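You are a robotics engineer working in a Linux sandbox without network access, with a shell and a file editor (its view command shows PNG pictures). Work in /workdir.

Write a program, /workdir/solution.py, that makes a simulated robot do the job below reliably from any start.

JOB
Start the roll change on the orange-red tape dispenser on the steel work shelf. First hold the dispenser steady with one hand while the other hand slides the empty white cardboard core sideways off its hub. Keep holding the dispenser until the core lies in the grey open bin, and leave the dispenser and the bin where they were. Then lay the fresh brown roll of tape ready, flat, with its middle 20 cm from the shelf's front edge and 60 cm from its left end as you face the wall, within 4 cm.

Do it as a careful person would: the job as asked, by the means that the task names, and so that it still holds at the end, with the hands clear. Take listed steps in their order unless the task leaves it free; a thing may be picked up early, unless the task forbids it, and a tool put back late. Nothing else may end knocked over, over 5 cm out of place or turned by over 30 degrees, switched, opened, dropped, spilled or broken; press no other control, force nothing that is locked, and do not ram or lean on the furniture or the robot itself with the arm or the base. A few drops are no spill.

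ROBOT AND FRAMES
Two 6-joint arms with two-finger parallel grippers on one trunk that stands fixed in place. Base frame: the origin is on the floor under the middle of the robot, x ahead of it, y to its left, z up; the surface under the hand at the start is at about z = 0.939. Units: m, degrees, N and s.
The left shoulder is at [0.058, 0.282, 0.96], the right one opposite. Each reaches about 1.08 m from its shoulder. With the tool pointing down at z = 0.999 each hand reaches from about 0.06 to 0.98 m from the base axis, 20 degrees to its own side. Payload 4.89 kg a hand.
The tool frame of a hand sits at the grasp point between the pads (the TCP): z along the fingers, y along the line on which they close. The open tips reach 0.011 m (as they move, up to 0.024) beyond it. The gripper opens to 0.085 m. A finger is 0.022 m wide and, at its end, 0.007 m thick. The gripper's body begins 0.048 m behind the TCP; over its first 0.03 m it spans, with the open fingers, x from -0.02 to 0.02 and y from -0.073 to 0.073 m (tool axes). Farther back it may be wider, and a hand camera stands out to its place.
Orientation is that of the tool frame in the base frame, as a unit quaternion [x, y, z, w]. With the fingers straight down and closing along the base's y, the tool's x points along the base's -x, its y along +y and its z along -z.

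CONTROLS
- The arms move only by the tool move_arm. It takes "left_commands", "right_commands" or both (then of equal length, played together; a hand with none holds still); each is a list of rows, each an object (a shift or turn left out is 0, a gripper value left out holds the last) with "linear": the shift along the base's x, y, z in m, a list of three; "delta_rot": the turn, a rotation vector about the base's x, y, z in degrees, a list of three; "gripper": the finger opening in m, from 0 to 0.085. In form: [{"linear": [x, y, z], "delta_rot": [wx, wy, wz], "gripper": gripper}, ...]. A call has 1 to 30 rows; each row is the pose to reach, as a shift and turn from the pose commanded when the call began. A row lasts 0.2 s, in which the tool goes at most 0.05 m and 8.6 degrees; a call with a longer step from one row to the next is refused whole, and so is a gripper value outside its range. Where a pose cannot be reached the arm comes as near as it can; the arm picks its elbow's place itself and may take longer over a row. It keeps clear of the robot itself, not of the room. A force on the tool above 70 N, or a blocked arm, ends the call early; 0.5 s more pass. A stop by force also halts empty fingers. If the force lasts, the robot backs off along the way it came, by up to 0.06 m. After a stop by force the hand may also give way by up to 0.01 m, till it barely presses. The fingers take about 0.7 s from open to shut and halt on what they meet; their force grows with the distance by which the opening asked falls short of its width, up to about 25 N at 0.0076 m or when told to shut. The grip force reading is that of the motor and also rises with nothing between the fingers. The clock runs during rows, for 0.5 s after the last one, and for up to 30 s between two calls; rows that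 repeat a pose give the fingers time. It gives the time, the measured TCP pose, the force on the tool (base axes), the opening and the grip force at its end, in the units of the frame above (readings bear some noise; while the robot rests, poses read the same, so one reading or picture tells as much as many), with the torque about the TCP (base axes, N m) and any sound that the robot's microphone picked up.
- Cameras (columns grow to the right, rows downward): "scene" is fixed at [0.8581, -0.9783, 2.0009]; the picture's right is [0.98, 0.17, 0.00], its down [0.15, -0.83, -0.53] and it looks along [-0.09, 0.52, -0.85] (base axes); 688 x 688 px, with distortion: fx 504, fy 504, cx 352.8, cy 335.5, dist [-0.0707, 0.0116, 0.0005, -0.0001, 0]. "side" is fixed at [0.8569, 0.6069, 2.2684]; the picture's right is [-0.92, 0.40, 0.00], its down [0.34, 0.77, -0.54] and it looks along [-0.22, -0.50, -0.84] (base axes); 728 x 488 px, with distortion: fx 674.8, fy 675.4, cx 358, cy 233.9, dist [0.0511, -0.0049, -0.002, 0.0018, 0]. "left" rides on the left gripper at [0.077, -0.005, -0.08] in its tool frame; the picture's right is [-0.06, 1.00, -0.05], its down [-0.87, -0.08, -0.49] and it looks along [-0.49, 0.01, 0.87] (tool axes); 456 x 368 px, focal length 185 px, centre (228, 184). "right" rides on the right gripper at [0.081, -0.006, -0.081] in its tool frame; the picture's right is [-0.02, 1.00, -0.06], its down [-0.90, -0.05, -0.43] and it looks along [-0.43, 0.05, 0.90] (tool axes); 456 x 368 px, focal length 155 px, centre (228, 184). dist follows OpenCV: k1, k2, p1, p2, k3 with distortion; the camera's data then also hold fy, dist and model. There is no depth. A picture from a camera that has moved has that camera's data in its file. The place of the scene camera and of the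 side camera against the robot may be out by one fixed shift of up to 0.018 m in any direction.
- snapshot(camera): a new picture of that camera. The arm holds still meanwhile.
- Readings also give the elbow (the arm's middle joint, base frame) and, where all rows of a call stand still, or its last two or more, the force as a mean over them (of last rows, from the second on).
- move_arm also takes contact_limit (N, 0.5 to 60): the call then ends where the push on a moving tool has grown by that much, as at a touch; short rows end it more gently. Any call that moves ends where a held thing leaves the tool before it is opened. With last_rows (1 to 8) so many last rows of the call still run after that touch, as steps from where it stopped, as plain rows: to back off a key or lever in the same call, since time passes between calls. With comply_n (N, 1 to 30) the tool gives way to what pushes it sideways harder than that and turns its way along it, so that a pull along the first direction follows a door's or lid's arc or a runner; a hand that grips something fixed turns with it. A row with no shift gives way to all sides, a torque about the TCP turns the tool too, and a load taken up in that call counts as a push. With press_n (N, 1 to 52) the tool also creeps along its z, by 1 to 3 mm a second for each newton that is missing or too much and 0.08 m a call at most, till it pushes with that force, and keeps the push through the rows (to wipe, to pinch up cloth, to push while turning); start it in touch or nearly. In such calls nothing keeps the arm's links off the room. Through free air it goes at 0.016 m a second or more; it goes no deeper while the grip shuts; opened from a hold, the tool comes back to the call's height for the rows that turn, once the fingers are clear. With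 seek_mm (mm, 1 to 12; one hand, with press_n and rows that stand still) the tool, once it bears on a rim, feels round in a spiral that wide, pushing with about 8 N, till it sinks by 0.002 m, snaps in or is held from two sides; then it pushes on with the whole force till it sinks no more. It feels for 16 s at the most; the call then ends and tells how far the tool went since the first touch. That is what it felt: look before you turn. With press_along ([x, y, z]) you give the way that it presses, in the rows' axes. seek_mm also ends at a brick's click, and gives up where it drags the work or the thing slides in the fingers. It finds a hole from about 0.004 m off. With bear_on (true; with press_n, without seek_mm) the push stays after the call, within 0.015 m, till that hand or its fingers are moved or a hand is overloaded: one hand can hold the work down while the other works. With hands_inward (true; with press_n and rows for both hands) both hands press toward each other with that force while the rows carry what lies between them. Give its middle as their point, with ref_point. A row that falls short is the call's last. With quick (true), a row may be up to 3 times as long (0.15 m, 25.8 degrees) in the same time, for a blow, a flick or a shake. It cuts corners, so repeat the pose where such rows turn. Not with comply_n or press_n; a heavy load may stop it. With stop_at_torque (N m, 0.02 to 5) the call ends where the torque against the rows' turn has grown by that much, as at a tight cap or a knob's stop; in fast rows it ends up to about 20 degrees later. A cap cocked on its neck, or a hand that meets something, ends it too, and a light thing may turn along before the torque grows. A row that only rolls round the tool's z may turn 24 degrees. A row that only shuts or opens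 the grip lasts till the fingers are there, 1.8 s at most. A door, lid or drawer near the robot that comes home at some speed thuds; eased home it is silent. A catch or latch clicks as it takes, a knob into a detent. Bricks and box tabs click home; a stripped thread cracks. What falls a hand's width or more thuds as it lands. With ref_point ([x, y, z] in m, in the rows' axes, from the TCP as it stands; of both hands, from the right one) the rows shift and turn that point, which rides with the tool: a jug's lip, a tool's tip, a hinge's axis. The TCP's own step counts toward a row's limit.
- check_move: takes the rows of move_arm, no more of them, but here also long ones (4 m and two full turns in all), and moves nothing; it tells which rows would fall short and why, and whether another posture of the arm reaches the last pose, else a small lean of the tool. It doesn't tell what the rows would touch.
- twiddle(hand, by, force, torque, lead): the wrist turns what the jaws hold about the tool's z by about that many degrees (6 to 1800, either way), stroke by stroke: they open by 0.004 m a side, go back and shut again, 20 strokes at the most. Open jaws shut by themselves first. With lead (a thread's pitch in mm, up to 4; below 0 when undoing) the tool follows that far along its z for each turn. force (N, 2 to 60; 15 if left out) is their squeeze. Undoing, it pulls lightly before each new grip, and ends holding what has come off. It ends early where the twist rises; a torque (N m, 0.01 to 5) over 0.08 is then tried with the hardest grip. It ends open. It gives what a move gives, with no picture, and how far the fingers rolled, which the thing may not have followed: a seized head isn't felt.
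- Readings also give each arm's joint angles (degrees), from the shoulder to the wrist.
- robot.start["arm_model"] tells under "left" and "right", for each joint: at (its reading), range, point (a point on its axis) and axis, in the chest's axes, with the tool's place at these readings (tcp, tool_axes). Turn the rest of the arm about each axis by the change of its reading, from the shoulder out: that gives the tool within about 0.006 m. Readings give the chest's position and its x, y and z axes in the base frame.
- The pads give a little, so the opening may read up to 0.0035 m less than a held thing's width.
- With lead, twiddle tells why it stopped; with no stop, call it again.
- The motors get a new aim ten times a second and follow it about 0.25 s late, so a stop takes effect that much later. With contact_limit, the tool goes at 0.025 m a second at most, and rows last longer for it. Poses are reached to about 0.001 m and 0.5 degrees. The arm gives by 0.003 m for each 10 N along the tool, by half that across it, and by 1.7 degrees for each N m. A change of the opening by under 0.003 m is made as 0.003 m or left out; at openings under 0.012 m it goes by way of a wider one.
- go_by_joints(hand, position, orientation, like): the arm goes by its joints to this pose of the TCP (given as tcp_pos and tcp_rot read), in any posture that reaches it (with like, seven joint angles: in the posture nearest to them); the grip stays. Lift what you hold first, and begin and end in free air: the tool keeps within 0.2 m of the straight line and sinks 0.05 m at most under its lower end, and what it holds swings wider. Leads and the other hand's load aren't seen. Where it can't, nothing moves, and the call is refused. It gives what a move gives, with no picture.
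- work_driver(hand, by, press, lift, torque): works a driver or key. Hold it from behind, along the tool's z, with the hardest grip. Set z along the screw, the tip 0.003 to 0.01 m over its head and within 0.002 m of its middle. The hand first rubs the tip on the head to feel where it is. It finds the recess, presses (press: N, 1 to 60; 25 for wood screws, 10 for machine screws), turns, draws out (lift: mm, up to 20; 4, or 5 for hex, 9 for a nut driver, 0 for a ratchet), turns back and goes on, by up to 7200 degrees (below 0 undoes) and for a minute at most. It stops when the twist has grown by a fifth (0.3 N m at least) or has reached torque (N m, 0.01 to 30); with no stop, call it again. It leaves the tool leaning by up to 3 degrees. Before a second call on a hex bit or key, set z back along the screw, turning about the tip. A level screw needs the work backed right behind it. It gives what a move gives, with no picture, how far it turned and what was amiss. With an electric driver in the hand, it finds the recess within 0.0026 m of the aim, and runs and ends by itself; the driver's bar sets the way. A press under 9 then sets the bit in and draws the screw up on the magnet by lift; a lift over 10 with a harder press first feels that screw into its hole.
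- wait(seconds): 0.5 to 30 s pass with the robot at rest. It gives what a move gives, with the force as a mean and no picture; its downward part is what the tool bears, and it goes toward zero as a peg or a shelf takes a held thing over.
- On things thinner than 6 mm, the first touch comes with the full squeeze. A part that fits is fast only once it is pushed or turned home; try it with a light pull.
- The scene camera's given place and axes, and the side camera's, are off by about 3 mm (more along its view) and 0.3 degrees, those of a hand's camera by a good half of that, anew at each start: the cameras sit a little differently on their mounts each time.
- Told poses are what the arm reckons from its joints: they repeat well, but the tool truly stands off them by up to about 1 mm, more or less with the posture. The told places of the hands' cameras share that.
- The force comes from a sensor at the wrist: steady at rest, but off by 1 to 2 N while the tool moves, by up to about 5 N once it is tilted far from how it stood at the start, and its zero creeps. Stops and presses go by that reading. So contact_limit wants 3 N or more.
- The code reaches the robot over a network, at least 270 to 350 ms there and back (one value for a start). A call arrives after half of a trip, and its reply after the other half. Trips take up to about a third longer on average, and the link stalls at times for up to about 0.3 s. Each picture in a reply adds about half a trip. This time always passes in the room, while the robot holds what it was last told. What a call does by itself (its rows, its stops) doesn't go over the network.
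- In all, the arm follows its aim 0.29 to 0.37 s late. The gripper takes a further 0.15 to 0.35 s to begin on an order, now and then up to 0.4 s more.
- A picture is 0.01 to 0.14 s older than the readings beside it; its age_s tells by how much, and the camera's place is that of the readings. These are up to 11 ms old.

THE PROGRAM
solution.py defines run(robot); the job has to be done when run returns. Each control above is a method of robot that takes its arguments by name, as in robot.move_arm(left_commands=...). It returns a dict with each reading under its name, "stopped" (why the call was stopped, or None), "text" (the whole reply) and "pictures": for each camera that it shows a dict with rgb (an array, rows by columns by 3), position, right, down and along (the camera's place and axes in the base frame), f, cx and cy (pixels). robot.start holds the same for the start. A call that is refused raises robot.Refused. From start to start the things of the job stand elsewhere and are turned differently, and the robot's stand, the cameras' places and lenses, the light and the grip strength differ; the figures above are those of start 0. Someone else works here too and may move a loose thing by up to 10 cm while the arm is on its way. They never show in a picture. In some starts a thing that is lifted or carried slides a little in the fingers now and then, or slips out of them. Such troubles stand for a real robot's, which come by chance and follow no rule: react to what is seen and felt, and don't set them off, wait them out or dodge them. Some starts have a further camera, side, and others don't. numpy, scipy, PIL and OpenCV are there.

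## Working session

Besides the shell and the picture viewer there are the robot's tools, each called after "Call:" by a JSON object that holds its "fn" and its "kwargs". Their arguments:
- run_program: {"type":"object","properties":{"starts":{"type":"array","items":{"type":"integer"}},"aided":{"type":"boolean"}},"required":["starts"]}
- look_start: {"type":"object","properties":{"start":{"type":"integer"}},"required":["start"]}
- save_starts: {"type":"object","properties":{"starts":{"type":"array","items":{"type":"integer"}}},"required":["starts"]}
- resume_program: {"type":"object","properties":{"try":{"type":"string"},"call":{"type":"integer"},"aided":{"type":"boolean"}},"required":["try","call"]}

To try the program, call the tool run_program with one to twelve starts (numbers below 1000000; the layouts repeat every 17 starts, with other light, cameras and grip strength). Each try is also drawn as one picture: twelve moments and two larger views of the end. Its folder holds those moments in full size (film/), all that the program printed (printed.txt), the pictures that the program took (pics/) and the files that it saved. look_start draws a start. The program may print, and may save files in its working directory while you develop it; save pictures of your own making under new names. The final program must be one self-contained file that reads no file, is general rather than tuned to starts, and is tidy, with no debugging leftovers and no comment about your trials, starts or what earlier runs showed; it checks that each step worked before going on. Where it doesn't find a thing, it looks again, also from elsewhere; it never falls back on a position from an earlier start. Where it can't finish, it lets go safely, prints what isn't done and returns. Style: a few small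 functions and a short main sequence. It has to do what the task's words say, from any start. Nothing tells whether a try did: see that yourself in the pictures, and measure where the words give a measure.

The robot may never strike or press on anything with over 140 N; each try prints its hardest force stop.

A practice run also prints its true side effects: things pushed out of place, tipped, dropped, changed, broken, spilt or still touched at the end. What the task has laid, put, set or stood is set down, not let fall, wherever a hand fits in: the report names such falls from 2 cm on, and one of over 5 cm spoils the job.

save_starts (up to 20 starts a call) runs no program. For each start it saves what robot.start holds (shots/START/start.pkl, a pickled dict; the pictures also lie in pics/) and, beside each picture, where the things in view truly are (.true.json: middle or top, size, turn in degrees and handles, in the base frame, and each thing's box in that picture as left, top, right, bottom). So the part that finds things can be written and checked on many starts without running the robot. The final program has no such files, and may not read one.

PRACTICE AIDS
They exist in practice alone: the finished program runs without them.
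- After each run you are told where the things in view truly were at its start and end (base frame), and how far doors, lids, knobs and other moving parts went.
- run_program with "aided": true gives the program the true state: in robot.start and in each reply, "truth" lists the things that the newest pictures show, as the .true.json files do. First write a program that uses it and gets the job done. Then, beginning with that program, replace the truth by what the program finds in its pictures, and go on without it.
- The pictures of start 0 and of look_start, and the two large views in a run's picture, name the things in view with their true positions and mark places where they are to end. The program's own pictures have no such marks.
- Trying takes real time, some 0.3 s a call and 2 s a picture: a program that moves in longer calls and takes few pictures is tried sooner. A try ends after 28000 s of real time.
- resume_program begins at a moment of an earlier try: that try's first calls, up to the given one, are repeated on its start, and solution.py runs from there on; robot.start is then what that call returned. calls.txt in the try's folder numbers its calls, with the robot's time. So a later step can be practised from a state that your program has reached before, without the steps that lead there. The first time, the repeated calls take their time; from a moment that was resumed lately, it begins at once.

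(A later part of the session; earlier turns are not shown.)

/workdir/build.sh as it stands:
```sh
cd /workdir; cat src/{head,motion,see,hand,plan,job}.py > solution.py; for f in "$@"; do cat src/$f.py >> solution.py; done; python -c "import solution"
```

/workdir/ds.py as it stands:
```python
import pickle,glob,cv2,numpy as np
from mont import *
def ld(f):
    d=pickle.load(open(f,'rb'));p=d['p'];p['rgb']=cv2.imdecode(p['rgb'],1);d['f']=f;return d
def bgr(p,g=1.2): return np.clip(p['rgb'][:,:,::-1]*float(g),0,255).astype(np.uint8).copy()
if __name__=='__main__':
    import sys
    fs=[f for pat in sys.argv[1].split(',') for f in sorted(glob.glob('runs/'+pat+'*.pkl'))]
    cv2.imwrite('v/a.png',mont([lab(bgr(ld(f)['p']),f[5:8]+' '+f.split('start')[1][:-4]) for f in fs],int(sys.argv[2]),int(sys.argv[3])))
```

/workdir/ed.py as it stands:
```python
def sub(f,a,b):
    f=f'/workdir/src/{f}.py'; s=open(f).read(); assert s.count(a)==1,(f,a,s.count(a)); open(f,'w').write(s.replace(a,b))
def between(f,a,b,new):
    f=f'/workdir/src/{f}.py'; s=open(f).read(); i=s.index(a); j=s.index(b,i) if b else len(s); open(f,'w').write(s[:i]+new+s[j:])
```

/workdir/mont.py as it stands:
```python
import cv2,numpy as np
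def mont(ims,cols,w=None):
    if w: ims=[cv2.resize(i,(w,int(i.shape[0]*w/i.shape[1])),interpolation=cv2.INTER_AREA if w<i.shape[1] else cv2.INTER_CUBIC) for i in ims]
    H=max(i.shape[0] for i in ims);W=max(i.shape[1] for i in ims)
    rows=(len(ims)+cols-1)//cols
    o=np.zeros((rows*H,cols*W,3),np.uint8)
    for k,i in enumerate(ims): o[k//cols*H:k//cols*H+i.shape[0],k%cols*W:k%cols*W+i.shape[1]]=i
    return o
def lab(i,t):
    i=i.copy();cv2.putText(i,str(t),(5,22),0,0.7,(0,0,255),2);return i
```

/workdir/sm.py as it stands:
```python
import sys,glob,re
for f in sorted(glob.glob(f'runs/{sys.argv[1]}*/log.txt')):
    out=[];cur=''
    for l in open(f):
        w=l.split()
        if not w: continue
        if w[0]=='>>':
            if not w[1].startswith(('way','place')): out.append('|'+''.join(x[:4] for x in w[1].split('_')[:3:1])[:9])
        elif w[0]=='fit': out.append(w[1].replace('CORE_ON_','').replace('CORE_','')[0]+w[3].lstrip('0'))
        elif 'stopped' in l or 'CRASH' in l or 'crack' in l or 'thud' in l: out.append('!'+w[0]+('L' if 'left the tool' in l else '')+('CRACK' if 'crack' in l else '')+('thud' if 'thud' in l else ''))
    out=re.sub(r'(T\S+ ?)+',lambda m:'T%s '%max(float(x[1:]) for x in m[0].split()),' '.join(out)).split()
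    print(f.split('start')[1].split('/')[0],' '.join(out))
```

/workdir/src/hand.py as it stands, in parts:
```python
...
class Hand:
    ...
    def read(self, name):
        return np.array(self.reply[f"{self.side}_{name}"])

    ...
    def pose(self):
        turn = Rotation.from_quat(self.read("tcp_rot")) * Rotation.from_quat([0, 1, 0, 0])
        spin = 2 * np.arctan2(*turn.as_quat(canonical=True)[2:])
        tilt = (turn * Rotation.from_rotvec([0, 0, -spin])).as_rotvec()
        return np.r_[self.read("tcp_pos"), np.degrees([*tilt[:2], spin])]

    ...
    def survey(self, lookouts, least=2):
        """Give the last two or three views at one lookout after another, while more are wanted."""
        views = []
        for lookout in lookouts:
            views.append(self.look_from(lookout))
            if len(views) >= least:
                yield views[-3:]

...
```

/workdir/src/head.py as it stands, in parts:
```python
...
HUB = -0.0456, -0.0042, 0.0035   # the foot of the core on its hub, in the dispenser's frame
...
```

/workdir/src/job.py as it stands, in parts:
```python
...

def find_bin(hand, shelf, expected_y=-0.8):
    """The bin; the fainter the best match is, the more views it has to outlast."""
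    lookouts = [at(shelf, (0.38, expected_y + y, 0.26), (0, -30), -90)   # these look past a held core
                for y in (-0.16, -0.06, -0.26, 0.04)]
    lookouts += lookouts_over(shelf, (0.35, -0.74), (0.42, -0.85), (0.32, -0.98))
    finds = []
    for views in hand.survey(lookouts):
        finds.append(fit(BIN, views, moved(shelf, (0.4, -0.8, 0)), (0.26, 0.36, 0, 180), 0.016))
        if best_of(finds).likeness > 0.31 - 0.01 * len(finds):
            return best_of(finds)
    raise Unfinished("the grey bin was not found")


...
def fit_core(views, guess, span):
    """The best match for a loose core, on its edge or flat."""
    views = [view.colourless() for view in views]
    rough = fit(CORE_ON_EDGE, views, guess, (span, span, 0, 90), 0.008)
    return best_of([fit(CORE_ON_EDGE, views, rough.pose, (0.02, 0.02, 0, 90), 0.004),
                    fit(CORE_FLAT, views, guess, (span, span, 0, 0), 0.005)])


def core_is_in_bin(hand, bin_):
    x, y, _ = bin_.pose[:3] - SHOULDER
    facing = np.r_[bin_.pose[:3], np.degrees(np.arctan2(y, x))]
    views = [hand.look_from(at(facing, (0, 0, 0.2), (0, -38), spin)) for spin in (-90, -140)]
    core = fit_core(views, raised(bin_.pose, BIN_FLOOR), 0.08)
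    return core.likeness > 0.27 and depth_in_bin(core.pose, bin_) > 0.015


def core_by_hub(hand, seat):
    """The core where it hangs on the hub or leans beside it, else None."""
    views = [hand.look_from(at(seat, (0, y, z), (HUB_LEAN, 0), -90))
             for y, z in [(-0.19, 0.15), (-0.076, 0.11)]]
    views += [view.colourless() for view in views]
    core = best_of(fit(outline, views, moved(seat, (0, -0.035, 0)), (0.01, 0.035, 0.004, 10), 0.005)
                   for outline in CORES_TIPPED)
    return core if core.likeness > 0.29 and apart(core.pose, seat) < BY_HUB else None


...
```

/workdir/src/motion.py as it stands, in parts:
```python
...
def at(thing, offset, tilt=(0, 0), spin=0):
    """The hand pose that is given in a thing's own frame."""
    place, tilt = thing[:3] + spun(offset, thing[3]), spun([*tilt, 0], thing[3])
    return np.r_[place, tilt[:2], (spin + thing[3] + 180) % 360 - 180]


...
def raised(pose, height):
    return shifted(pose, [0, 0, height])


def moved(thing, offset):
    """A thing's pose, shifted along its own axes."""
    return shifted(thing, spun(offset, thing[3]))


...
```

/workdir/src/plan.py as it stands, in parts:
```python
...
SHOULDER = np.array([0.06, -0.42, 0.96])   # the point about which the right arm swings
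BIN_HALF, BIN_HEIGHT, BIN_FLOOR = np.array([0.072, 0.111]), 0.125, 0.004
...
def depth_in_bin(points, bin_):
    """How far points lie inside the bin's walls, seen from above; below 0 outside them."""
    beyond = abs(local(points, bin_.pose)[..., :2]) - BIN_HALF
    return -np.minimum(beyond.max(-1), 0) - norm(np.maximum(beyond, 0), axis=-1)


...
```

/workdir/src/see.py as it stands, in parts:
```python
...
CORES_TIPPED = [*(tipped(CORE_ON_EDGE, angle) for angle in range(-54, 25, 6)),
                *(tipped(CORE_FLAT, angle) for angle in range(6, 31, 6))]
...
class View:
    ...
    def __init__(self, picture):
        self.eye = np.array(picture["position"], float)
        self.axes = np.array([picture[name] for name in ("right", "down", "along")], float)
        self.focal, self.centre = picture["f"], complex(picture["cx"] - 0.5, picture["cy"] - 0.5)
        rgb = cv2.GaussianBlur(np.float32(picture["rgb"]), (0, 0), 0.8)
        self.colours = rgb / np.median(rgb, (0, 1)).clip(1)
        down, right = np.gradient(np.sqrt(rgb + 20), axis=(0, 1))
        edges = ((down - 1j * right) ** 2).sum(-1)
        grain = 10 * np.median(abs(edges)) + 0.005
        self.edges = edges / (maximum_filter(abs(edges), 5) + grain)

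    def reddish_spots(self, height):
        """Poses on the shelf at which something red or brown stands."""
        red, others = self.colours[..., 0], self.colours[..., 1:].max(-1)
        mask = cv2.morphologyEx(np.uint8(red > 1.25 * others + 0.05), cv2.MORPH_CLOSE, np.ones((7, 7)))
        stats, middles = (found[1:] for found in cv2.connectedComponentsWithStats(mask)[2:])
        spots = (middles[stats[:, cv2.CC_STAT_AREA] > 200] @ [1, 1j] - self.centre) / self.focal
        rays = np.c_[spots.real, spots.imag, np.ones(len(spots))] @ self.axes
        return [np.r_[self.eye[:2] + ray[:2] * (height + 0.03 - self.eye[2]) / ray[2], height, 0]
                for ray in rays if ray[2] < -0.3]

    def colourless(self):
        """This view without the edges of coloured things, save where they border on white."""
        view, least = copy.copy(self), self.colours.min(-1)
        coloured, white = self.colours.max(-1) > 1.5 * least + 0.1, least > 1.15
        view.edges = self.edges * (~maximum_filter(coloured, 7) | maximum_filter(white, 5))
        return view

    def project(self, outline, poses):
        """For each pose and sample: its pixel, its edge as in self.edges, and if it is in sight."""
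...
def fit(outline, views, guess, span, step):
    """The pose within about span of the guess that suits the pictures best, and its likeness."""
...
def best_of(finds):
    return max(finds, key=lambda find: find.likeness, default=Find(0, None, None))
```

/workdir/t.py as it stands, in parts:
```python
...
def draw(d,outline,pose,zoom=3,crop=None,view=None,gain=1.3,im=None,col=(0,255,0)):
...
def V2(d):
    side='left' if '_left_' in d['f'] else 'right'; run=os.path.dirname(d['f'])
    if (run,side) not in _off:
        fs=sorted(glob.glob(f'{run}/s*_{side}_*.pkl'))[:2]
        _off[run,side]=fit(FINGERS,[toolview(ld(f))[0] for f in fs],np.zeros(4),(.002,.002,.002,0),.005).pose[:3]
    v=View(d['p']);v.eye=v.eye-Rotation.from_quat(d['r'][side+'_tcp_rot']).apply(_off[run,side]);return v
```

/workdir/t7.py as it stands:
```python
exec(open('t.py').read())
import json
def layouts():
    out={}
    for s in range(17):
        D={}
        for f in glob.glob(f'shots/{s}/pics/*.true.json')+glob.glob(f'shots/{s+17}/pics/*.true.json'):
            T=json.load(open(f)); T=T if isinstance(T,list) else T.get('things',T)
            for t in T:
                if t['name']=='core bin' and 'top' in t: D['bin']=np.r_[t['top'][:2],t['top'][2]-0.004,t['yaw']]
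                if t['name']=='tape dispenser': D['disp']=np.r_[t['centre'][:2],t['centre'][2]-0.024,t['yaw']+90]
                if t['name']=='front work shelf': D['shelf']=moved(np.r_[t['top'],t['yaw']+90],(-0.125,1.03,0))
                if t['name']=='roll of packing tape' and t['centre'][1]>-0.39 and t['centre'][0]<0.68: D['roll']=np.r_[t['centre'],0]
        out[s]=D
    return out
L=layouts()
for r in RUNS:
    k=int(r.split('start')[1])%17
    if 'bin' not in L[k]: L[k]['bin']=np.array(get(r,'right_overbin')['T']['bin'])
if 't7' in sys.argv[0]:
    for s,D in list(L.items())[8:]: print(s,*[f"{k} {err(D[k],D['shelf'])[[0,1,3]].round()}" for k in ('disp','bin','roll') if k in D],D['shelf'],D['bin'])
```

View /workdir/v/a.png

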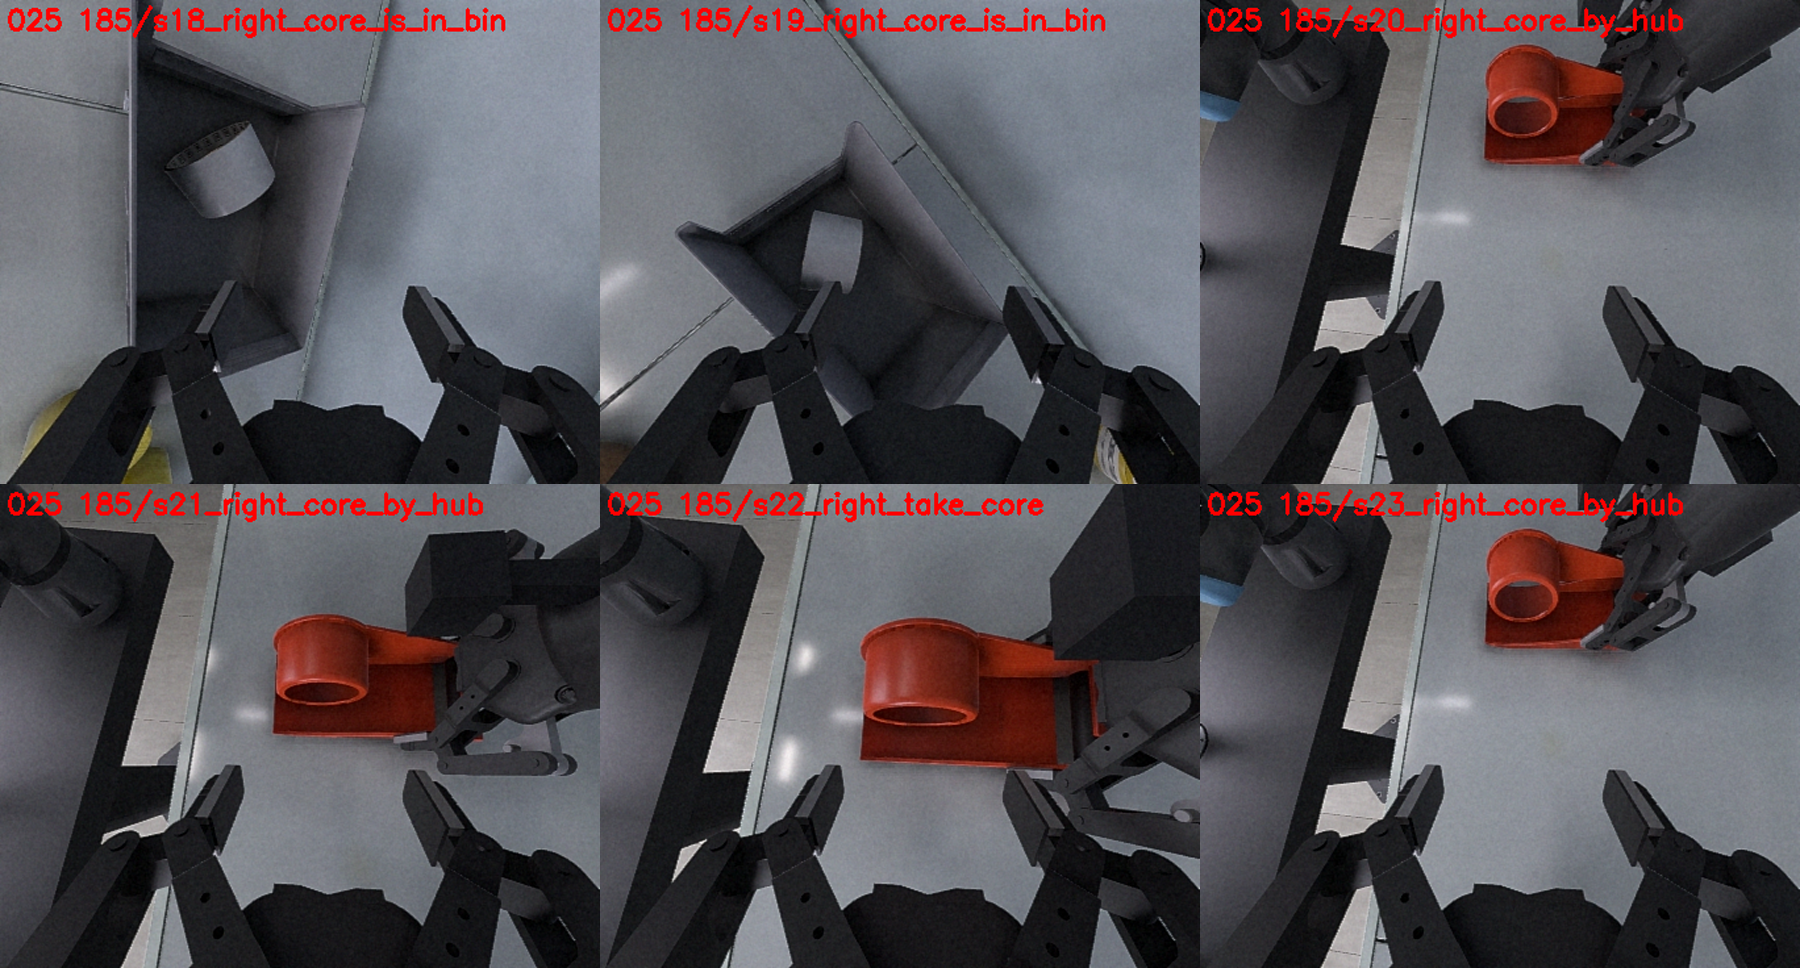

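```bash
cd /workdir && python - <<'E'
from ed import *
sub('see','''        down, right = np.gradient''','''        self.reddish = np.uint8(self.colours[..., 0] > 1.25 * self.colours[..., 1:].max(-1) + 0.05)
        down, right = np.gradient''')
sub('see','''        red, others = self.colours[..., 0], self.colours[..., 1:].max(-1)
        mask = cv2.morphologyEx(np.uint8(red > 1.25 * others + 0.05), cv2.MORPH_CLOSE, np.ones((7, 7)))
''','''        mask = cv2.morphologyEx(self.reddish, cv2.MORPH_CLOSE, np.ones((7, 7)))
''')
sub('see','''    def colourless(self):''','''    def redness(self, thing):
        """The share of a thing's middle part that looks red or brown."""
        pixels = self.project(thing.outline, thing.pose[None])[0]
        inner = (pixels + pixels.mean()) / 2
        return map_coordinates(self.reddish, [inner.imag, inner.real], order=0).mean()

    def colourless(self):''')
sub('job','''    core = best_of(fit(outline, views, moved(seat, (0, -0.035, 0)), (0.01, 0.035, 0.004, 10), 0.005)
                   for outline in CORES_TIPPED)
''','''    finds = [fit(outline, views, moved(seat, (0, -0.035, 0)), (0.01, 0.035, 0.004, 10), 0.005)
             for outline in CORES_TIPPED]
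    core = best_of(find for find in finds if views[1].redness(find) < 0.5)   # not the bare hub
''')
between('job','def core_is_in_bin','def core_by_hub','''def core_is_in_bin(hand, bin_):
    """True once two views in a row show the core in the bin, at rest."""
    x, y, _ = bin_.pose[:3] - SHOULDER
    facing = np.r_[bin_.pose[:3], np.degrees(np.arctan2(y, x))]
    for views in hand.survey(at(facing, (0, 0, 0.2), (0, -38), spin) for spin in (-90, -140) * 3):
        core = fit_core(views[-2:], raised(bin_.pose, BIN_FLOOR), 0.08)
        if core.likeness > 0.27 and depth_in_bin(core.pose, bin_) > 0.015:
            return True
    return False


''')
sub('job','expected_y=-0.8','expected_y=-0.7')
E
ls runs/*/ | grep -o "_right_.*pkl" | sort | uniq -c | sort -rn | head -30
```

```text
    336 _right_find_bin.pkl
    277 _right_find_roll.pkl
    227 _right_take_core.pkl
    131 _right_lay_roll.pkl
    122 _right_find_core.pkl
    101 _right_lay_in_bin.pkl
     89 _right_.pkl
     86 _right_core_in_bin.pkl
     56 _right_core_by_hub.pkl
     52 _right_core_is_in_bin.pkl
     26 _right_find_loose_core.pkl
     22 _right_surveyB.pkl
     22 _right_surveyA.pkl
     22 _right_off.pkl
     22 _right_gripped.pkl
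     22 _right_core2.pkl
     22 _right_core.pkl
     19 _right_roll2.pkl
     16 _right_roll.pkl
     16 _right_overbin.pkl
     16 _right_laid.pkl
     16 _right_inbin.pkl
     16 _right_carried.pkl
     16 _right_binned.pkl
     12 _right_roll3.pkl
```

```bash
cd /workdir && cat > t22.py <<'E'
import io,contextlib
with contextlib.redirect_stdout(io.StringIO()): exec(open('t7.py').read())
from multiprocessing import Pool
pairs=[]
for run in sorted(glob.glob('runs/*')):
    fs=sorted(glob.glob(run+'/s*core_by_hub.pkl'))
    pairs+=[(run,fs[i:i+2]) for i in range(0,len(fs)-1,2)]
def job(a):
    run,fs=a;s=int(run.split('start')[1]);seat=moved(L[s%17]['disp'],HUB)
    ds=[ld(f) for f in fs];views=[V2(d) for d in ds];views+=[v.colourless() for v in views]
    finds=[fit(o,views,moved(seat,(0,-.035,0)),(.01,.035,.004,10),.005) for o in CORES_TIPPED]
    b=best_of(finds);c=best_of(f for f in finds if views[1].redness(f)<.5)
    im=draw(ds[1],b.outline,b.pose,1,view=views[1])[40:260,100:340]
    return lab(im,f'{b.likeness:.2f} r{views[1].redness(b):.2f} >{c.likeness:.2f}')
with Pool(2) as p: cv2.imwrite('v/a.png',mont(p.map(job,pairs),7,240))
E
python t22.py
```

```text
(no output)
```

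View /workdir/v/a.png

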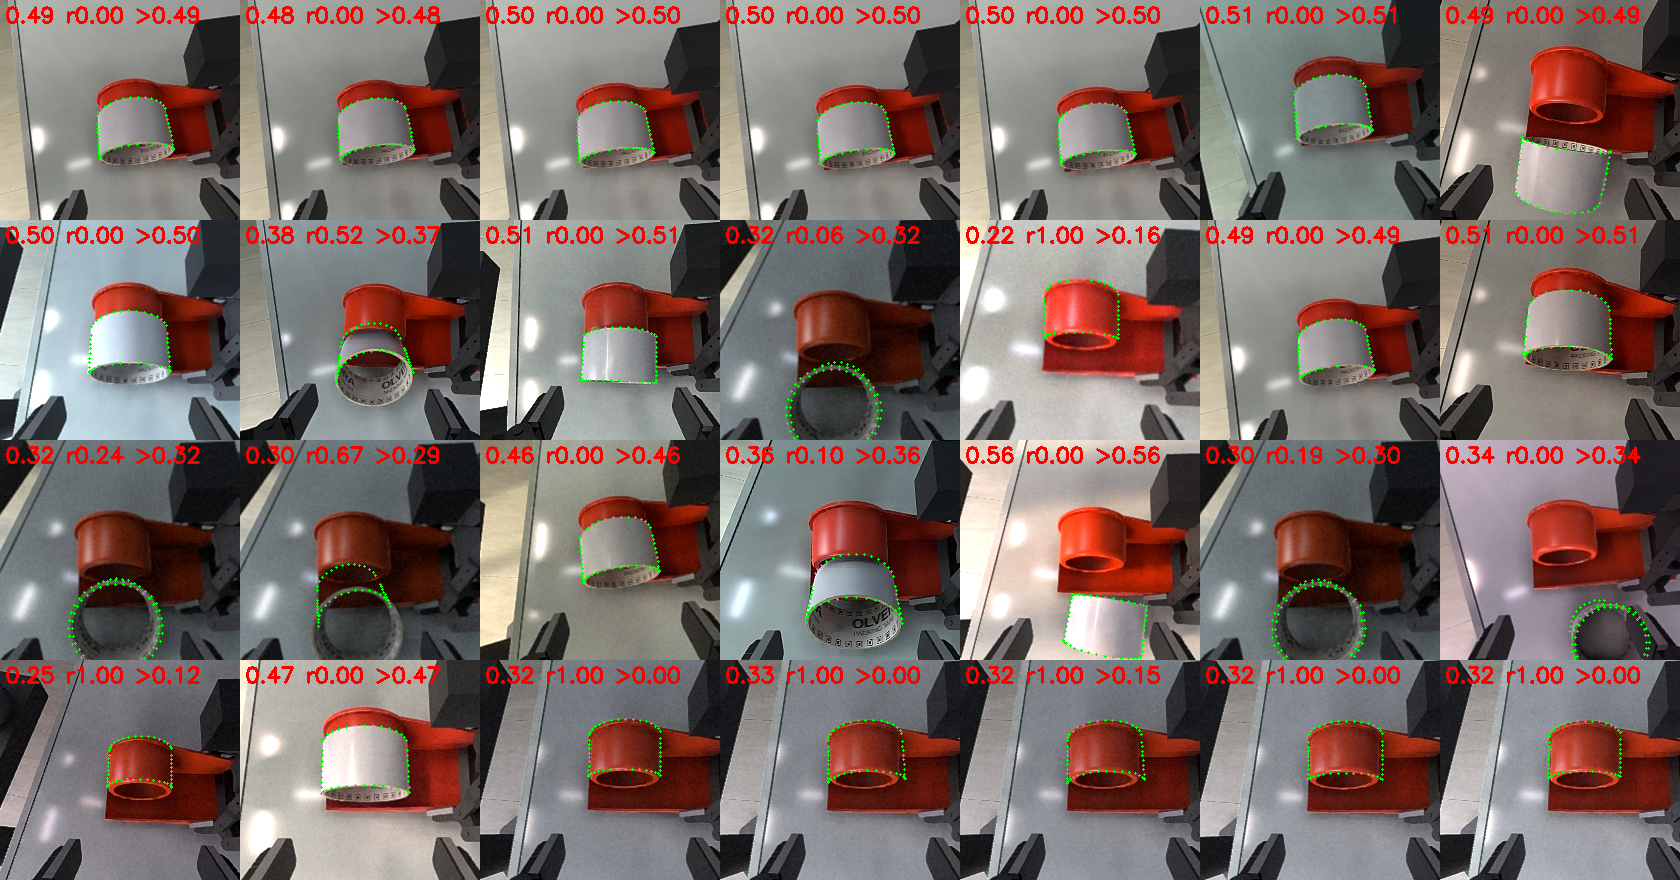

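```bash
cd /workdir && python - <<'E'
from ed import *
sub('job','redness(find) < 0.5)','redness(find) < 0.8)')
sub('job','return core if core.likeness > 0.29 and apart','return core if core.likeness > 0.25 and apart')
E
sed -i 's/redness(f)<.5/redness(f)<.8/; s/^    im=draw.*/    return f"{views[1].redness(b):.1f}>{c.likeness:.2f}"/; s/^with Pool.*/with Pool(2) as p: print(*p.map(job,pairs))/' t22.py; python t22.py; python mk3.py '{3:0.03,5:0.12,13:0.25}' '{5:0.08}'; bash build.sh dev dev3
```

```text
0.0>0.49 0.0>0.48 0.0>0.50 0.0>0.50 0.0>0.50 0.0>0.51 0.0>0.49 0.0>0.50 0.5>0.38 0.0>0.51 0.1>0.32 1.0>0.16 0.0>0.49 0.0>0.51 0.2>0.32 0.7>0.30 0.0>0.46 0.1>0.36 0.0>0.56 0.2>0.30 0.0>0.34 1.0>0.13 0.0>0.47 1.0>0.15 1.0>0.00 1.0>0.15 1.0>0.00 1.0>0.00
```

Call:
{"fn": "run_program", "kwargs": {"starts": [185,182,180,190,192,200]}}

```text
start 185: the program ran to its end; ended at 154 s after 67 calls; force stops 0; side effects: none; picture: runs/026_start185/film.png
truly, at the start (base frame, m): tape dispenser middle [0.563, 0.241, 0.962], turned -83.0 degrees; empty tape core middle [0.519, 0.232, 0.982], turned 7.0 degrees; core bin top [0.905, -0.197, 0.942], turned 180.0 degrees; roll of packing tape middle [0.601, -0.188, 0.962], turned -86.0 degrees; front work shelf top [0.55, -0.418, 0.938], turned -87.0 degrees; right hub arm middle [0.537, 0.254, 0.983], turned to -0.0 degrees (shut 0.0, open 42.0); right tape roller middle [0.645, 0.251, 0.954], turned to 0.0 degrees (shut 0.0, open 360.0); brown tape end middle [0.637, -0.151, 0.962], turned to 0.0 degrees (shut 0.0, open 110.0)
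truly, at the end (base frame, m): tape dispenser middle [0.563, 0.242, 0.962], turned -83.0 degrees; empty tape core middle [0.902, -0.154, 0.983], turned 42.0 degrees; core bin top [0.905, -0.197, 0.942], turned 180.0 degrees; roll of packing tape middle [0.599, 0.013, 0.962], turned -86.0 degrees; front work shelf top [0.55, -0.418, 0.938], turned -87.0 degrees; right hub arm middle [0.537, 0.255, 0.983], turned to -0.0 degrees (shut 0.0, open 42.0); brown tape end middle [0.635, 0.051, 0.962], turned to 0.0 degrees (shut 0.0, open 110.0); right tape roller middle [0.645, 0.252, 0.954], turned to 0.1 degrees (shut 0.0, open 360.0); core bin middle [0.905, -0.197, 1.001], turned 180.0 degrees
truly, parts that move: right hub arm turns from 0 (shut) to 42 (open) degrees: -0 at the start, -0 to 4.7 on the way, -0 at the end; right tape roller turns from 0 (shut) to 360 (open) degrees: 0 at the start, 0 to 0.1 on the way, 0.1 at the end; brown tape end turns from 0 (shut) to 110 (open) degrees: 0 at the start, 0 to 0 on the way, 0 at the end; tape end turns from 0 (shut) to 110 (open) degrees: -0 at the start, -0 to -0 on the way, -0 at the end; tape end turns from 0 (shut) to 110 (open) degrees: -0 at the start, -0 to -0 on the way, -0 at the end; tape end turns from 0 (shut) to 110 (open) degrees: -0 at the start, -0 to -0 on the way, -0 at the end; tape end turns from 0 (shut) to 110 (open) degrees: -0 at the start, -0 to -0 on the way, -0 at the end; tape end turns from 0 (shut) to 110 (open) degrees: -0 at the start, -0 to -0 on the way, -0 at the end
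Done: the core lies in the bin and the fresh roll is ready.

start 182: the program ran to its end; ended at 165 s after 69 calls; force stops 0; side effects: none; picture: runs/026_start182/film.png
truly, at the start (base frame, m): tape dispenser middle [0.62, 0.215, 0.97], turned -104.0 degrees; empty tape core middle [0.575, 0.222, 0.99], turned -14.0 degrees; core bin top [0.793, -0.081, 0.95], turned 80.0 degrees; roll of packing tape middle [0.531, -0.119, 0.97], turned -88.0 degrees; front work shelf top [0.496, -0.431, 0.946], turned -94.0 degrees; right hub arm middle [0.6, 0.236, 0.991], turned to -0.0 degrees (shut 0.0, open 42.0); brown tape end middle [0.569, -0.083, 0.97], turned to 0.0 degrees (shut 0.0, open 110.0); tape end middle [0.58, -0.101, 0.97], turned to -0.0 degrees (shut 0.0, open 110.0); tape end middle [0.583, -0.123, 0.97], turned to -0.0 degrees (shut 0.0, open 110.0); right tape roller middle [0.7, 0.195, 0.962], turned to 0.0 degrees (shut 0.0, open 360.0); core bin middle [0.793, -0.081, 1.009], turned 80.0 degrees; tape end middle [0.643, -0.428, 0.97], turned to 0.0 degrees (shut 0.0, open 110.0)
truly, at the end (base frame, m): tape dispenser middle [0.62, 0.215, 0.97], turned -104.0 degrees; empty tape core middle [0.827, -0.09, 0.991], turned -140.0 degrees; core bin top [0.793, -0.081, 0.95], turned 80.0 degrees; roll of packing tape middle [0.602, -0.011, 0.97], turned -89.0 degrees; front work shelf top [0.496, -0.431, 0.946], turned -94.0 degrees; right hub arm middle [0.6, 0.237, 0.991], turned to -0.0 degrees (shut 0.0, open 42.0); tape end middle [0.654, -0.015, 0.97], turned to -0.0 degrees (shut 0.0, open 110.0); tape end middle [0.651, 0.006, 0.97], turned to -0.0 degrees (shut 0.0, open 110.0); brown tape end middle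 [0.64, 0.025, 0.97], turned to -0.0 degrees (shut 0.0, open 110.0); right tape roller middle [0.7, 0.196, 0.962], turned to 0.0 degrees (shut 0.0, open 360.0); core bin middle [0.793, -0.081, 1.009], turned 80.0 degrees; tape end middle [0.643, -0.428, 0.97], turned to 0.0 degrees (shut 0.0, open 110.0); roll of packing tape middle [0.684, -0.46, 0.97], turned 106.0 degrees
truly, parts that move: right hub arm turns from 0 (shut) to 42 (open) degrees: -0 at the start, -0 to 4.1 on the way, -0 at the end; brown tape end turns from 0 (shut) to 110 (open) degrees: 0 at the start, 0 to 0 on the way, -0 at the end; tape end turns from 0 (shut) to 110 (open) degrees: -0 at the start, -0 to -0 on the way, -0 at the end; tape end turns from 0 (shut) to 110 (open) degrees: -0 at the start, -0 to -0 on the way, -0 at the end; right tape roller turns from 0 (shut) to 360 (open) degrees: 0 at the start, 0 to 0 on the way, 0 at the end; tape end turns from 0 (shut) to 110 (open) degrees: 0 at the start, 0 to 0 on the way, 0 at the end; tape end turns from 0 (shut) to 110 (open) degrees: 0 at the start, 0 to 0 on the way, 0 at the end; tape end turns from 0 (shut) to 110 (open) degrees: 0 at the start, 0 to 0 on the way, 0 at the end
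Done: the core lies in the bin and the fresh roll is ready.

start 180: the program ran to its end; ended at 197 s after 79 calls; force stops 0; side effects: none; picture: runs/026_start180/film.png
truly, at the start (base frame, m): tape dispenser middle [0.559, 0.234, 0.956], turned -75.0 degrees; empty tape core middle [0.516, 0.217, 0.976], turned 15.0 degrees; core bin top [0.723, -0.351, 0.936], turned -53.0 degrees; roll of packing tape middle [0.517, -0.254, 0.956], turned -70.0 degrees; front work shelf top [0.502, -0.434, 0.932], turned -90.0 degrees; right hub arm middle [0.531, 0.243, 0.977], turned to -0.0 degrees (shut 0.0, open 42.0); tape end middle [0.567, -0.242, 0.956], turned to -0.0 degrees (shut 0.0, open 110.0); brown tape end middle [0.541, -0.209, 0.956], turned to 0.0 degrees (shut 0.0, open 110.0); right tape roller middle [0.639, 0.255, 0.948], turned to 0.0 degrees (shut 0.0, open 360.0); core bin middle [0.723, -0.351, 0.994], turned -53.0 degrees
truly, at the end (base frame, m): tape dispenser middle [0.559, 0.234, 0.956], turned -75.0 degrees; empty tape core middle [0.743, -0.324, 0.977], turned -9.0 degrees; roll of packing tape middle [0.582, -0.006, 0.956], turned -71.0 degrees; front work shelf top [0.502, -0.434, 0.932], turned -90.0 degrees; right hub arm middle [0.531, 0.243, 0.977], turned to -0.0 degrees (shut 0.0, open 42.0); tape end middle [0.632, 0.006, 0.956], turned to 0.0 degrees (shut 0.0, open 110.0); tape end middle [0.623, 0.025, 0.956], turned to 0.0 degrees (shut 0.0, open 110.0); right tape roller middle [0.639, 0.256, 0.948], turned to -0.0 degrees (shut 0.0, open 360.0); brown tape end middle [0.607, 0.04, 0.956], turned to 0.0 degrees (shut 0.0, open 110.0); core bin middle [0.723, -0.351, 0.995], turned -53.0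 degrees
truly, parts that move: right hub arm turns from 0 (shut) to 42 (open) degrees: -0 at the start, -0 to 4 on the way, -0 at the end; tape end turns from 0 (shut) to 110 (open) degrees: -0 at the start, -0 to -0 on the way, 0 at the end; brown tape end turns from 0 (shut) to 110 (open) degrees: 0 at the start, 0 to 0 on the way, 0 at the end; right tape roller turns from 0 (shut) to 360 (open) degrees: 0 at the start, 0 to 0 on the way, -0 at the end; tape end turns from 0 (shut) to 110 (open) degrees: -0 at the start, -0 to -0 on the way, -0 at the end; tape end turns from 0 (shut) to 110 (open) degrees: -0 at the start, -0 to -0 on the way, -0 at the end; blue hub arm turns from 0 (shut) to 42 (open) degrees: 1.6 at the start, 1.6 to 1.6 on the way, 1.6 at the end; tape end turns from 0 (shut) to 110 (open) degrees: -0 at the start, -0 to -0 on the way, -0 at the end
Done: the core lies in the bin and the fresh roll is ready.

start 190: the program ran to its end; ended at 212 s after 85 calls; force stops 0; side effects: none; picture: runs/026_start190/film.png
truly, at the start (base frame, m): tape dispenser middle [0.602, 0.344, 0.955], turned -84.0 degrees; empty tape core middle [0.557, 0.335, 0.976], turned 6.0 degrees; roll of packing tape middle [0.521, -0.232, 0.955], turned -97.0 degrees; front work shelf top [0.526, -0.308, 0.932], turned -91.0 degrees; right hub arm middle [0.576, 0.357, 0.976], turned to -0.0 degrees (shut 0.0, open 42.0); right tape roller middle [0.684, 0.353, 0.948], turned to 0.0 degrees (shut 0.0, open 360.0)
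truly, at the end (base frame, m): tape dispenser middle [0.602, 0.344, 0.955], turned -83.0 degrees; empty tape core middle [0.97, -0.119, 0.976], turned -137.0 degrees; roll of packing tape middle [0.609, 0.119, 0.955], turned -98.0 degrees; front work shelf top [0.526, -0.308, 0.932], turned -91.0 degrees; right hub arm middle [0.575, 0.357, 0.976], turned to -0.0 degrees (shut 0.0, open 42.0); tape end middle [0.661, 0.128, 0.955], turned to 0.0 degrees (shut 0.0, open 110.0); brown tape end middle [0.652, 0.148, 0.955], turned to 0.0 degrees (shut 0.0, open 110.0); right tape roller middle [0.684, 0.353, 0.948], turned to 0.0 degrees (shut 0.0, open 360.0); core bin middle [0.925, -0.127, 0.994], turned 83.0 degrees
truly, parts that move: right hub arm turns from 0 (shut) to 42 (open) degrees: -0 at the start, -0 to 3.9 on the way, -0 at the end; right tape roller turns from 0 (shut) to 360 (open) degrees: 0 at the start, 0 to 0 on the way, 0 at the end; tape end turns from 0 (shut) to 110 (open) degrees: -0 at the start, -0 to -0 on the way, 0 at the end; brown tape end turns from 0 (shut) to 110 (open) degrees: 0 at the start, 0 to 0 on the way, 0 at the end
Done: the core lies in the bin and the fresh roll is ready.

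start 192: the program ran to its end; ended at 281 s after 95 calls; force stops 0; side effects: none; picture: runs/026_start192/film.png
truly, at the start (base frame, m): tape dispenser middle [0.602, 0.267, 0.959], turned -84.0 degrees; empty tape core middle [0.557, 0.258, 0.98], turned 6.0 degrees; core bin top [0.963, -0.295, 0.939], turned -44.0 degrees; roll of packing tape middle [0.569, -0.371, 0.959], turned -85.0 degrees; front work shelf top [0.522, -0.404, 0.936], turned -91.0 degrees; tape end middle [0.616, -0.393, 0.959], turned to -0.0 degrees (shut 0.0, open 110.0); tape end middle [0.603, -0.41, 0.959], turned to -0.0 degrees (shut 0.0, open 110.0); tape end middle [0.584, -0.421, 0.959], turned to 0.0 degrees (shut 0.0, open 110.0); right hub arm middle [0.575, 0.28, 0.98], turned to -0.0 degrees (shut 0.0, open 42.0); tape end middle [0.658, -0.582, 0.959], turned to 0.0 degrees (shut 0.0, open 110.0); roll of packing tape middle [0.708, -0.571, 0.959], turned 109.0 degrees
truly, at the end (base frame, m): tape dispenser middle [0.602, 0.267, 0.959], turned -84.0 degrees; empty tape core middle [0.563, 0.194, 0.976], turned 4.0 degrees; core bin top [0.963, -0.295, 0.939], turned -44.0 degrees; roll of packing tape middle [0.569, -0.371, 0.959], turned -85.0 degrees; front work shelf top [0.522, -0.404, 0.936], turned -91.0 degrees; right hub arm middle [0.576, 0.281, 0.98], turned to -0.0 degrees (shut 0.0, open 42.0); right tape roller middle [0.684, 0.276, 0.952], turned to 0.0 degrees (shut 0.0, open 360.0)
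truly, parts that move: tape end turns from 0 (shut) to 110 (open) degrees: -0 at the start, -0 to -0 on the way, -0 at the end; tape end turns from 0 (shut) to 110 (open) degrees: -0 at the start, -0 to -0 on the way, -0 at the end; tape end turns from 0 (shut) to 110 (open) degrees: 0 at the start, 0 to 0 on the way, 0 at the end; right hub arm turns from 0 (shut) to 42 (open) degrees: -0 at the start, -0 to 3.7 on the way, -0 at the end; tape end turns from 0 (shut) to 110 (open) degrees: 0 at the start, 0 to 0 on the way, 0 at the end; right tape roller turns from 0 (shut) to 360 (open) degrees: 0 at the start, 0 to 0 on the way, 0 at the end; tape end turns from 0 (shut) to 110 (open) degrees: 0 at the start, 0 to 0 on the way, 0 at the end; tape end turns from 0 (shut) to 110 (open) degrees: -0 at the start, -0 to -0 on the way, -0 at the end
Not done: the core is not in the bin and the fresh roll is not laid ready, because the core could not be taken to the bin.

start 200: the program ran to its end; ended at 246 s after 96 calls; force stops 0; side effects: none; picture: runs/026_start200/film.png
truly, at the start (base frame, m): tape dispenser middle [0.569, 0.272, 0.959], turned -102.0 degrees; empty tape core middle [0.524, 0.278, 0.98], turned -12.0 degrees; core bin top [0.892, -0.146, 0.939], turned -177.0 degrees; roll of packing tape middle [0.58, -0.156, 0.959], turned -62.0 degrees; front work shelf top [0.551, -0.398, 0.936], turned -86.0 degrees; right hub arm middle [0.548, 0.293, 0.98], turned to -0.0 degrees (shut 0.0, open 42.0); right tape roller middle [0.65, 0.255, 0.952], turned to 0.0 degrees (shut 0.0, open 360.0); brown tape end middle [0.598, -0.107, 0.959], turned to 0.0 degrees (shut 0.0, open 110.0); tape end middle [0.617, -0.118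, 0.959], turned to -0.0 degrees (shut 0.0, open 110.0)
truly, at the end (base frame, m): 
truly, parts that move: right hub arm turns from 0 (shut) to 42 (open) degrees: -0 at the start, -0 to 3.9 on the way, -0 at the end; right tape roller turns from 0 (shut) to 360 (open) degrees: 0 at the start, 0 to 0 on the way, -0 at the end; brown tape end turns from 0 (shut) to 110 (open) degrees: 0 at the start, 0 to 0 on the way, 0 at the end; tape end turns from 0 (shut) to 110 (open) degrees: -0 at the start, -0 to -0 on the way, -0 at the end; tape end turns from 0 (shut) to 110 (open) degrees: -0 at the start, -0 to -0 on the way, -0 at the end; tape end turns from 0 (shut) to 110 (open) degrees: -0 at the start, -0 to -0 on the way, -0 at the end; tape end turns from 0 (shut) to 110 (open) degrees: -0 at the start, -0 to -0 on the way, -0 at the end
Done: the core lies in the bin and the fresh roll is ready.
```

```bash
cd /workdir && python sm.py 026
```

```text
180 |finddisp D.5 D.17 D.52 |findshel F.46 L.48 |findbin B.3 |findroll R.56 R.23 |holddisp D.62 D.49 |takecore E.56 E.41 |layinbin B.22 |findbin B.22 B.2 B.27 B.29 !50 |coreisin E.61 E.61 F.14 |layroll R.52 R.31 !73 |findroll R.21 R.61
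182 |finddisp D.18 D.44 D.48 |findshel F.64 L.63 |findbin B.44 |findroll R.65 R.28 |holddisp D.61 D.41 |takecore E.63 E.6 |layinbin B.3 !39 |coreisin E.58 E.58 F.16 |layroll R.62 R.44 !63 |findroll R.16 R.63
185 |finddisp D.54 D.15 D.55 |findshel F.63 L.54 |findbin B.45 |findroll R.17 R.56 |holddisp D.62 D.5 |takecore E.67 E.45 |layinbin B.33 !38 |coreisin E.59 E.59 F.12 |layroll R.59 R.36 !61 |findroll R.16 R.58
190 |finddisp D.16 D.59 D.58 |findshel F.64 L.46 |findbin B.57 |findroll R.63 R.25 |holddisp D.62 D.4 |takecore E.51 E.43 !SLIP |corebyhub T0.49 |takecore T0.68 |layinbin B.27 !55 |coreisin E.59 E.59 F.18 |layroll R.63 R.35 !79 |findroll R.23 R.6
192 |finddisp D.58 D.6 |findshel F.55 L.42 |findbin B.39 |findroll R.18 R.55 |holddisp D.65 D.46 |takecore E.57 E.56 !34L |corebyhub T0.42 |takecore T0.47 |corebyhub T0.42 |takecore T0.42 |corebyhub T0.42 |takecore T0.42 |corebyhub T0.41 |takecore T0.42 |corebyhub T0.42 !93
200 |finddisp D.57 D.19 D.57 |findshel F.65 L.68 |findbin B.46 |findroll R.15 R.56 |holddisp D.55 D.44 |takecore E.54 E.53 |layinbin !36thud !SLIP |coreisin E.19 E.21 F.11 E.22 E.22 F.11 E.18 E.19 F.11 E.17 E.19 F.1 E.2 E.21 F.1 |corebyhub T0.37 |takecore T0.42 |layinbin B.42 !67 |coreisin E.21 E.21 F.39 |layroll R.61 R.34 !90 |findroll R.13 R.63
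```

```bash
cd /workdir && python ds.py '026_start192/s1[3-6]*,026_start180/s*find_bin,026_start180/s*lay_in_bin' 4 456; sed -n '/>> take_core/,/^58 /p' runs/026_start192/log.txt | grep -v "fit T 4 0.[0-3]" | cut -c1-170; grep "fit BIN" runs/026_start180/log.txt
```

```text
>> take_core
27 r 59.9 20 [0.5644, 0.1831, 1.025] e [0.5, 0.0, -0.4] F [0.6, 0.0, -0.5] w 0.0852 0.0  
28 snap 12 right
   fit CORE_ON_EDGE 1 0.57 [0.5571, 0.2589, 0.9383, 5.7912] d [0.6, 0.3, 0.0, 0.0]
29 r 65.7 3 [0.5581, 0.2482, 0.9785] e [-0.1, 0.3, 0.2] F [0.9, 0.4, -0.7] w 0.0852 0.1  
30 snap 13 right
   fit CORE_ON_EDGE 1 0.56 [0.5568, 0.2583, 0.9383, 5.7912] d [-0.3, -0.6, 0.0, 0.0]
31 r 69.5 8 [0.5576, 0.248, 0.979] e [-0.5, -0.2, 0.5] F [1.0, 0.1, -0.4] w 0.0811 24.7  
32 wait [0.0788, 67.5, 0.0816, 24.3] 
33 r 72.4 3 [0.5596, 0.2482, 0.9886] e [0.4, 0.1, -0.7] F [0.0, 0.2, -1.3] w 0.0811 24.2  
34 r 77.2 15 [0.566, 0.1783, 0.9889] e [-0.3, -0.1, -0.4] F [0.7, 0.7, -0.6] w 0.078 0.1 stopped in row 15 (right hand): the held thing left the tool; the commanded 
35 r 80.0 8 [0.566, 0.1784, 0.989] e [0.0, 0.1, 0.1] F [0.7, 0.7, -0.4] w 0.0852 0.0  
36 r 81.4 2 [0.5639, 0.1832, 1.0251] e [-0.2, 0.2, -0.2] F [0.8, 0.2, -0.5] w 0.0852 0.1  
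>> core_by_hub
37 r 84.1 8 [0.576, 0.0691, 1.0884] e [0.4, -0.5, 0.1] F [0.8, 0.2, -0.6] w 0.0852 0.0  
38 snap 14 right
39 r 87.3 8 [0.5638, 0.1835, 1.0485] e [-0.3, 0.5, 0.2] F [0.8, -0.2, -0.3] w 0.0852 0.0  
40 snap 15 right
   fit T 4 0.42 [0.5651, 0.1955, 0.9314, 3.4899] d [5.1, -28.3, -6.9, -2.3]
>> take_core
41 r 106.2 9 [0.5701, 0.1196, 1.0183] e [0.4, 0.0, 0.1] F [0.7, 0.1, -0.4] w 0.0852 0.1  
42 snap 16 right
   fit T 1 0.46 [0.5647, 0.1973, 0.9314, 3.4899] d [-0.4, 1.8, 0.0, 0.0]
43 r 112.1 3 [0.5648, 0.186, 0.9714] e [-0.5, -0.2, 0.2] F [0.6, 0.1, -0.3] w 0.0852 0.1  
44 snap 17 right
   fit T 1 0.47 [0.5648, 0.1957, 0.9314, 3.4899] d [0.2, -1.6, 0.0, 0.0]
45 r 115.8 8 [0.5648, 0.186, 0.9715] e [0.0, 0.0, 0.1] F [0.7, 0.2, -0.2] w 0.078 0.0  
46 wait [0.0788, 67.2, 0.078, 0.0] 
47 r 120.1 8 [0.5648, 0.186, 0.9715] e [0.0, 0.0, 0.0] F [0.8, 0.3, 0.0] w 0.0852 0.0  
48 r 122.4 6 [0.5698, 0.1211, 1.0172] e [0.5, -0.3, -1.0] F [0.8, 0.5, -1.0] w 0.0852 0.0  
>> core_by_hub
49 r 125.0 8 [0.5756, 0.0693, 1.0885] e [-0.0, -0.3, 0.2] F [0.9, 0.1, -0.5] w 0.0852 0.1  
50 snap 18 right
51 r 128.4 8 [0.5633, 0.1835, 1.0487] e [-0.8, 0.5, 0.4] F [0.6, -0.1, -0.3] w 0.0852 0.0  
52 snap 19 right
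   fit T 4 0.42 [0.5651, 0.1953, 0.9337, 3.86] d [5.1, -28.5, -4.6, -1.9]
>> take_core
53 r 146.8 9 [0.5712, 0.1195, 1.0211] e [1.0, 0.1, 0.6] F [1.0, 0.3, -0.8] w 0.0852 0.0  
54 snap 20 right
   fit T 1 0.42 [0.565, 0.1955, 0.9337, 3.86] d [-0.2, 0.2, 0.0, 0.0]
55 r 152.6 3 [0.5648, 0.1846, 0.9728] e [-0.9, 0.1, -0.7] F [0.8, 0.1, -0.2] w 0.0852 0.0  
56 snap 21 right
   fit T 1 0.39 [0.5649, 0.1953, 0.9337, 3.86] d [-0.0, -0.2, 0.0, 0.0]
57 r 156.3 8 [0.5649, 0.1846, 0.9729] e [0.1, 0.0, 0.1] F [0.8, 0.1, -0.1] w 0.078 0.0  
58 wait [0.0788, 68.0, 0.078, 0.0] 
>> take_core
65 r 187.5 9 [0.5709, 0.119, 1.02] e [0.3, -0.3, -0.4] F [0.6, -0.2, -0.8] w 0.0852 0.1  
66 snap 24 right
   fit T 1 0.42 [0.5642, 0.1958, 0.9336, 4.1725] d [-0.8, 0.7, 0.0, 0.0]
67 r 193.3 3 [0.5644, 0.1849, 0.9739] e [-0.6, 0.1, 0.5] F [0.6, 0.0, -0.4] w 0.0852 0.0  
68 snap 25 right
   fit T 1 0.36 [0.5647, 0.1952, 0.9336, 4.1725] d [0.4, -0.6, 0.0, 0.0]
69 r 197.0 8 [0.5643, 0.1849, 0.9738] e [-0.1, 0.0, -0.1] F [0.5, 0.1, -0.5] w 0.078 0.0  
70 wait [0.0788, 67.4, 0.078, 0.0] 
71 r 201.4 8 [0.5643, 0.1849, 0.9738] e [0.0, 0.0, 0.0] F [0.5, 0.1, -0.4] w 0.0852 0.0  
72 r 203.6 6 [0.57, 0.1196, 1.02] e [0.2, -0.4, -0.4] F [0.9, 0.3, -0.7] w 0.0852 0.0  
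>> core_by_hub
73 r 206.2 8 [0.5762, 0.0696, 1.0888] e [0.6, 0.0, 0.5] F [0.5, -0.5, -0.2] w 0.0852 0.1  
74 snap 26 right
75 r 209.5 8 [0.5636, 0.1835, 1.0477] e [-0.5, 0.5, -0.6] F [0.6, -0.1, -0.6] w 0.0852 0.0  
76 snap 27 right
   fit T 4 0.41 [0.5633, 0.1949, 0.9323, 4.2085] d [3.3, -28.9, -6.0, -1.6]
>> take_core
77 r 228.6 9 [0.569, 0.1191, 1.0195] e [0.1, 0.1, 0.4] F [0.5, 0.5, -0.4] w 0.0852 0.0  
78 snap 28 right
   fit T 1 0.42 [0.5633, 0.196, 0.9323, 4.2085] d [0.0, 1.1, 0.0, 0.0]
79 r 234.5 3 [0.5636, 0.1848, 0.9722] e [-0.5, -0.1, 0.1] F [0.3, -0.3, -0.6] w 0.0852 0.1  
80 snap 29 right
   fit T 1 0.42 [0.5635, 0.1954, 0.9323, 4.2085] d [0.2, -0.5, 0.0, 0.0]
81 r 238.2 8 [0.5635, 0.1848, 0.9722] e [-0.1, 0.0, 0.0] F [0.7, 0.1, -0.8] w 0.078 0.1  
82 wait [0.0788, 67.5, 0.078, 0.1] 
83 r 242.6 8 [0.5635, 0.1848, 0.9723] e [0.0, 0.0, 0.1] F [0.8, 0.1, -0.9] w 0.0852 0.1  
84 r 244.8 6 [0.5694, 0.1197, 1.0194] e [0.5, -0.4, 0.3] F [0.2, 0.1, -0.4] w 0.0852 0.0  
>> core_by_hub
85 r 247.5 8 [0.576, 0.0699, 1.0876] e [0.4, 0.3, -0.7] F [0.7, 0.0, -0.8] w 0.0852 0.2  
86 snap 30 right
87 r 250.8 8 [0.5635, 0.1825, 1.0484] e [-0.6, -0.5, 0.1] F [0.3, 0.2, -0.5] w 0.0852 0.0  
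88 snap 31 right
   fit T 4 0.42 [0.5636, 0.195, 0.9341, 4.517] d [3.6, -28.8, -4.2, -1.3]
89 wait [0.0788, 67.6, 0.0852, 0.0] 
90 r 271.3 8 [0.5635, 0.1827, 1.0484] e [0.1, 0.0, 0.0] F [0.4, 0.1, -0.3] w 0.0852 0.1  
91 r 273.3 5 [0.5634, 0.1829, 1.1283] e [0.0, 0.2, -0.1] F [0.1, -0.2, -1.2] w 0.0852 0.1  
92 wait [0.0788, 66.9, 0.0852, 0.1] 
93 l 276.1 9 [0.6353, 0.2706, 0.9619] e [0.0, -0.1, 350.0] F [-0.2, -0.4, -1.3] w 0.0788 67.6 stopped in row 1 (left hand): the force on the tool changed by as much as w 
94 l 278.9 8 [0.6353, 0.2706, 0.9619] e [0.0, 0.0, 0.0] F [0.1, -0.5, -1.4] w 0.0852 0.0  
95 l 280.9 5 [0.6353, 0.2709, 1.042] e [0.0, 0.3, 0.1] F [0.4, -1.1, -1.2] w 0.0852 0.0  
   fit BIN 2 0.3 [0.7233, -0.352, 0.9303, 127.4149] d [-59.1, -146.9, 0.0, 127.2]
   fit BIN 1 0.22 [0.7347, -0.3397, 0.9303, 127.4149] d [11.4, 12.3, 0.0, 0.0]
   fit BIN 2 0.22 [0.5472, -0.5118, 0.9303, 73.9942] d [-235.3, -306.8, 0.0, 73.8]
   fit BIN 3 0.2 [0.7235, -0.3503, 0.9303, -52.9825] d [-59.0, -145.2, 0.0, -53.2]
   fit BIN 3 0.27 [0.7224, -0.3494, 0.9303, -52.339] d [-60.1, -144.4, 0.0, -52.5]
   fit BIN 3 0.29 [0.7249, -0.3512, 0.9303, 127.1649] d [-57.6, -146.1, 0.0, 127.0]
```

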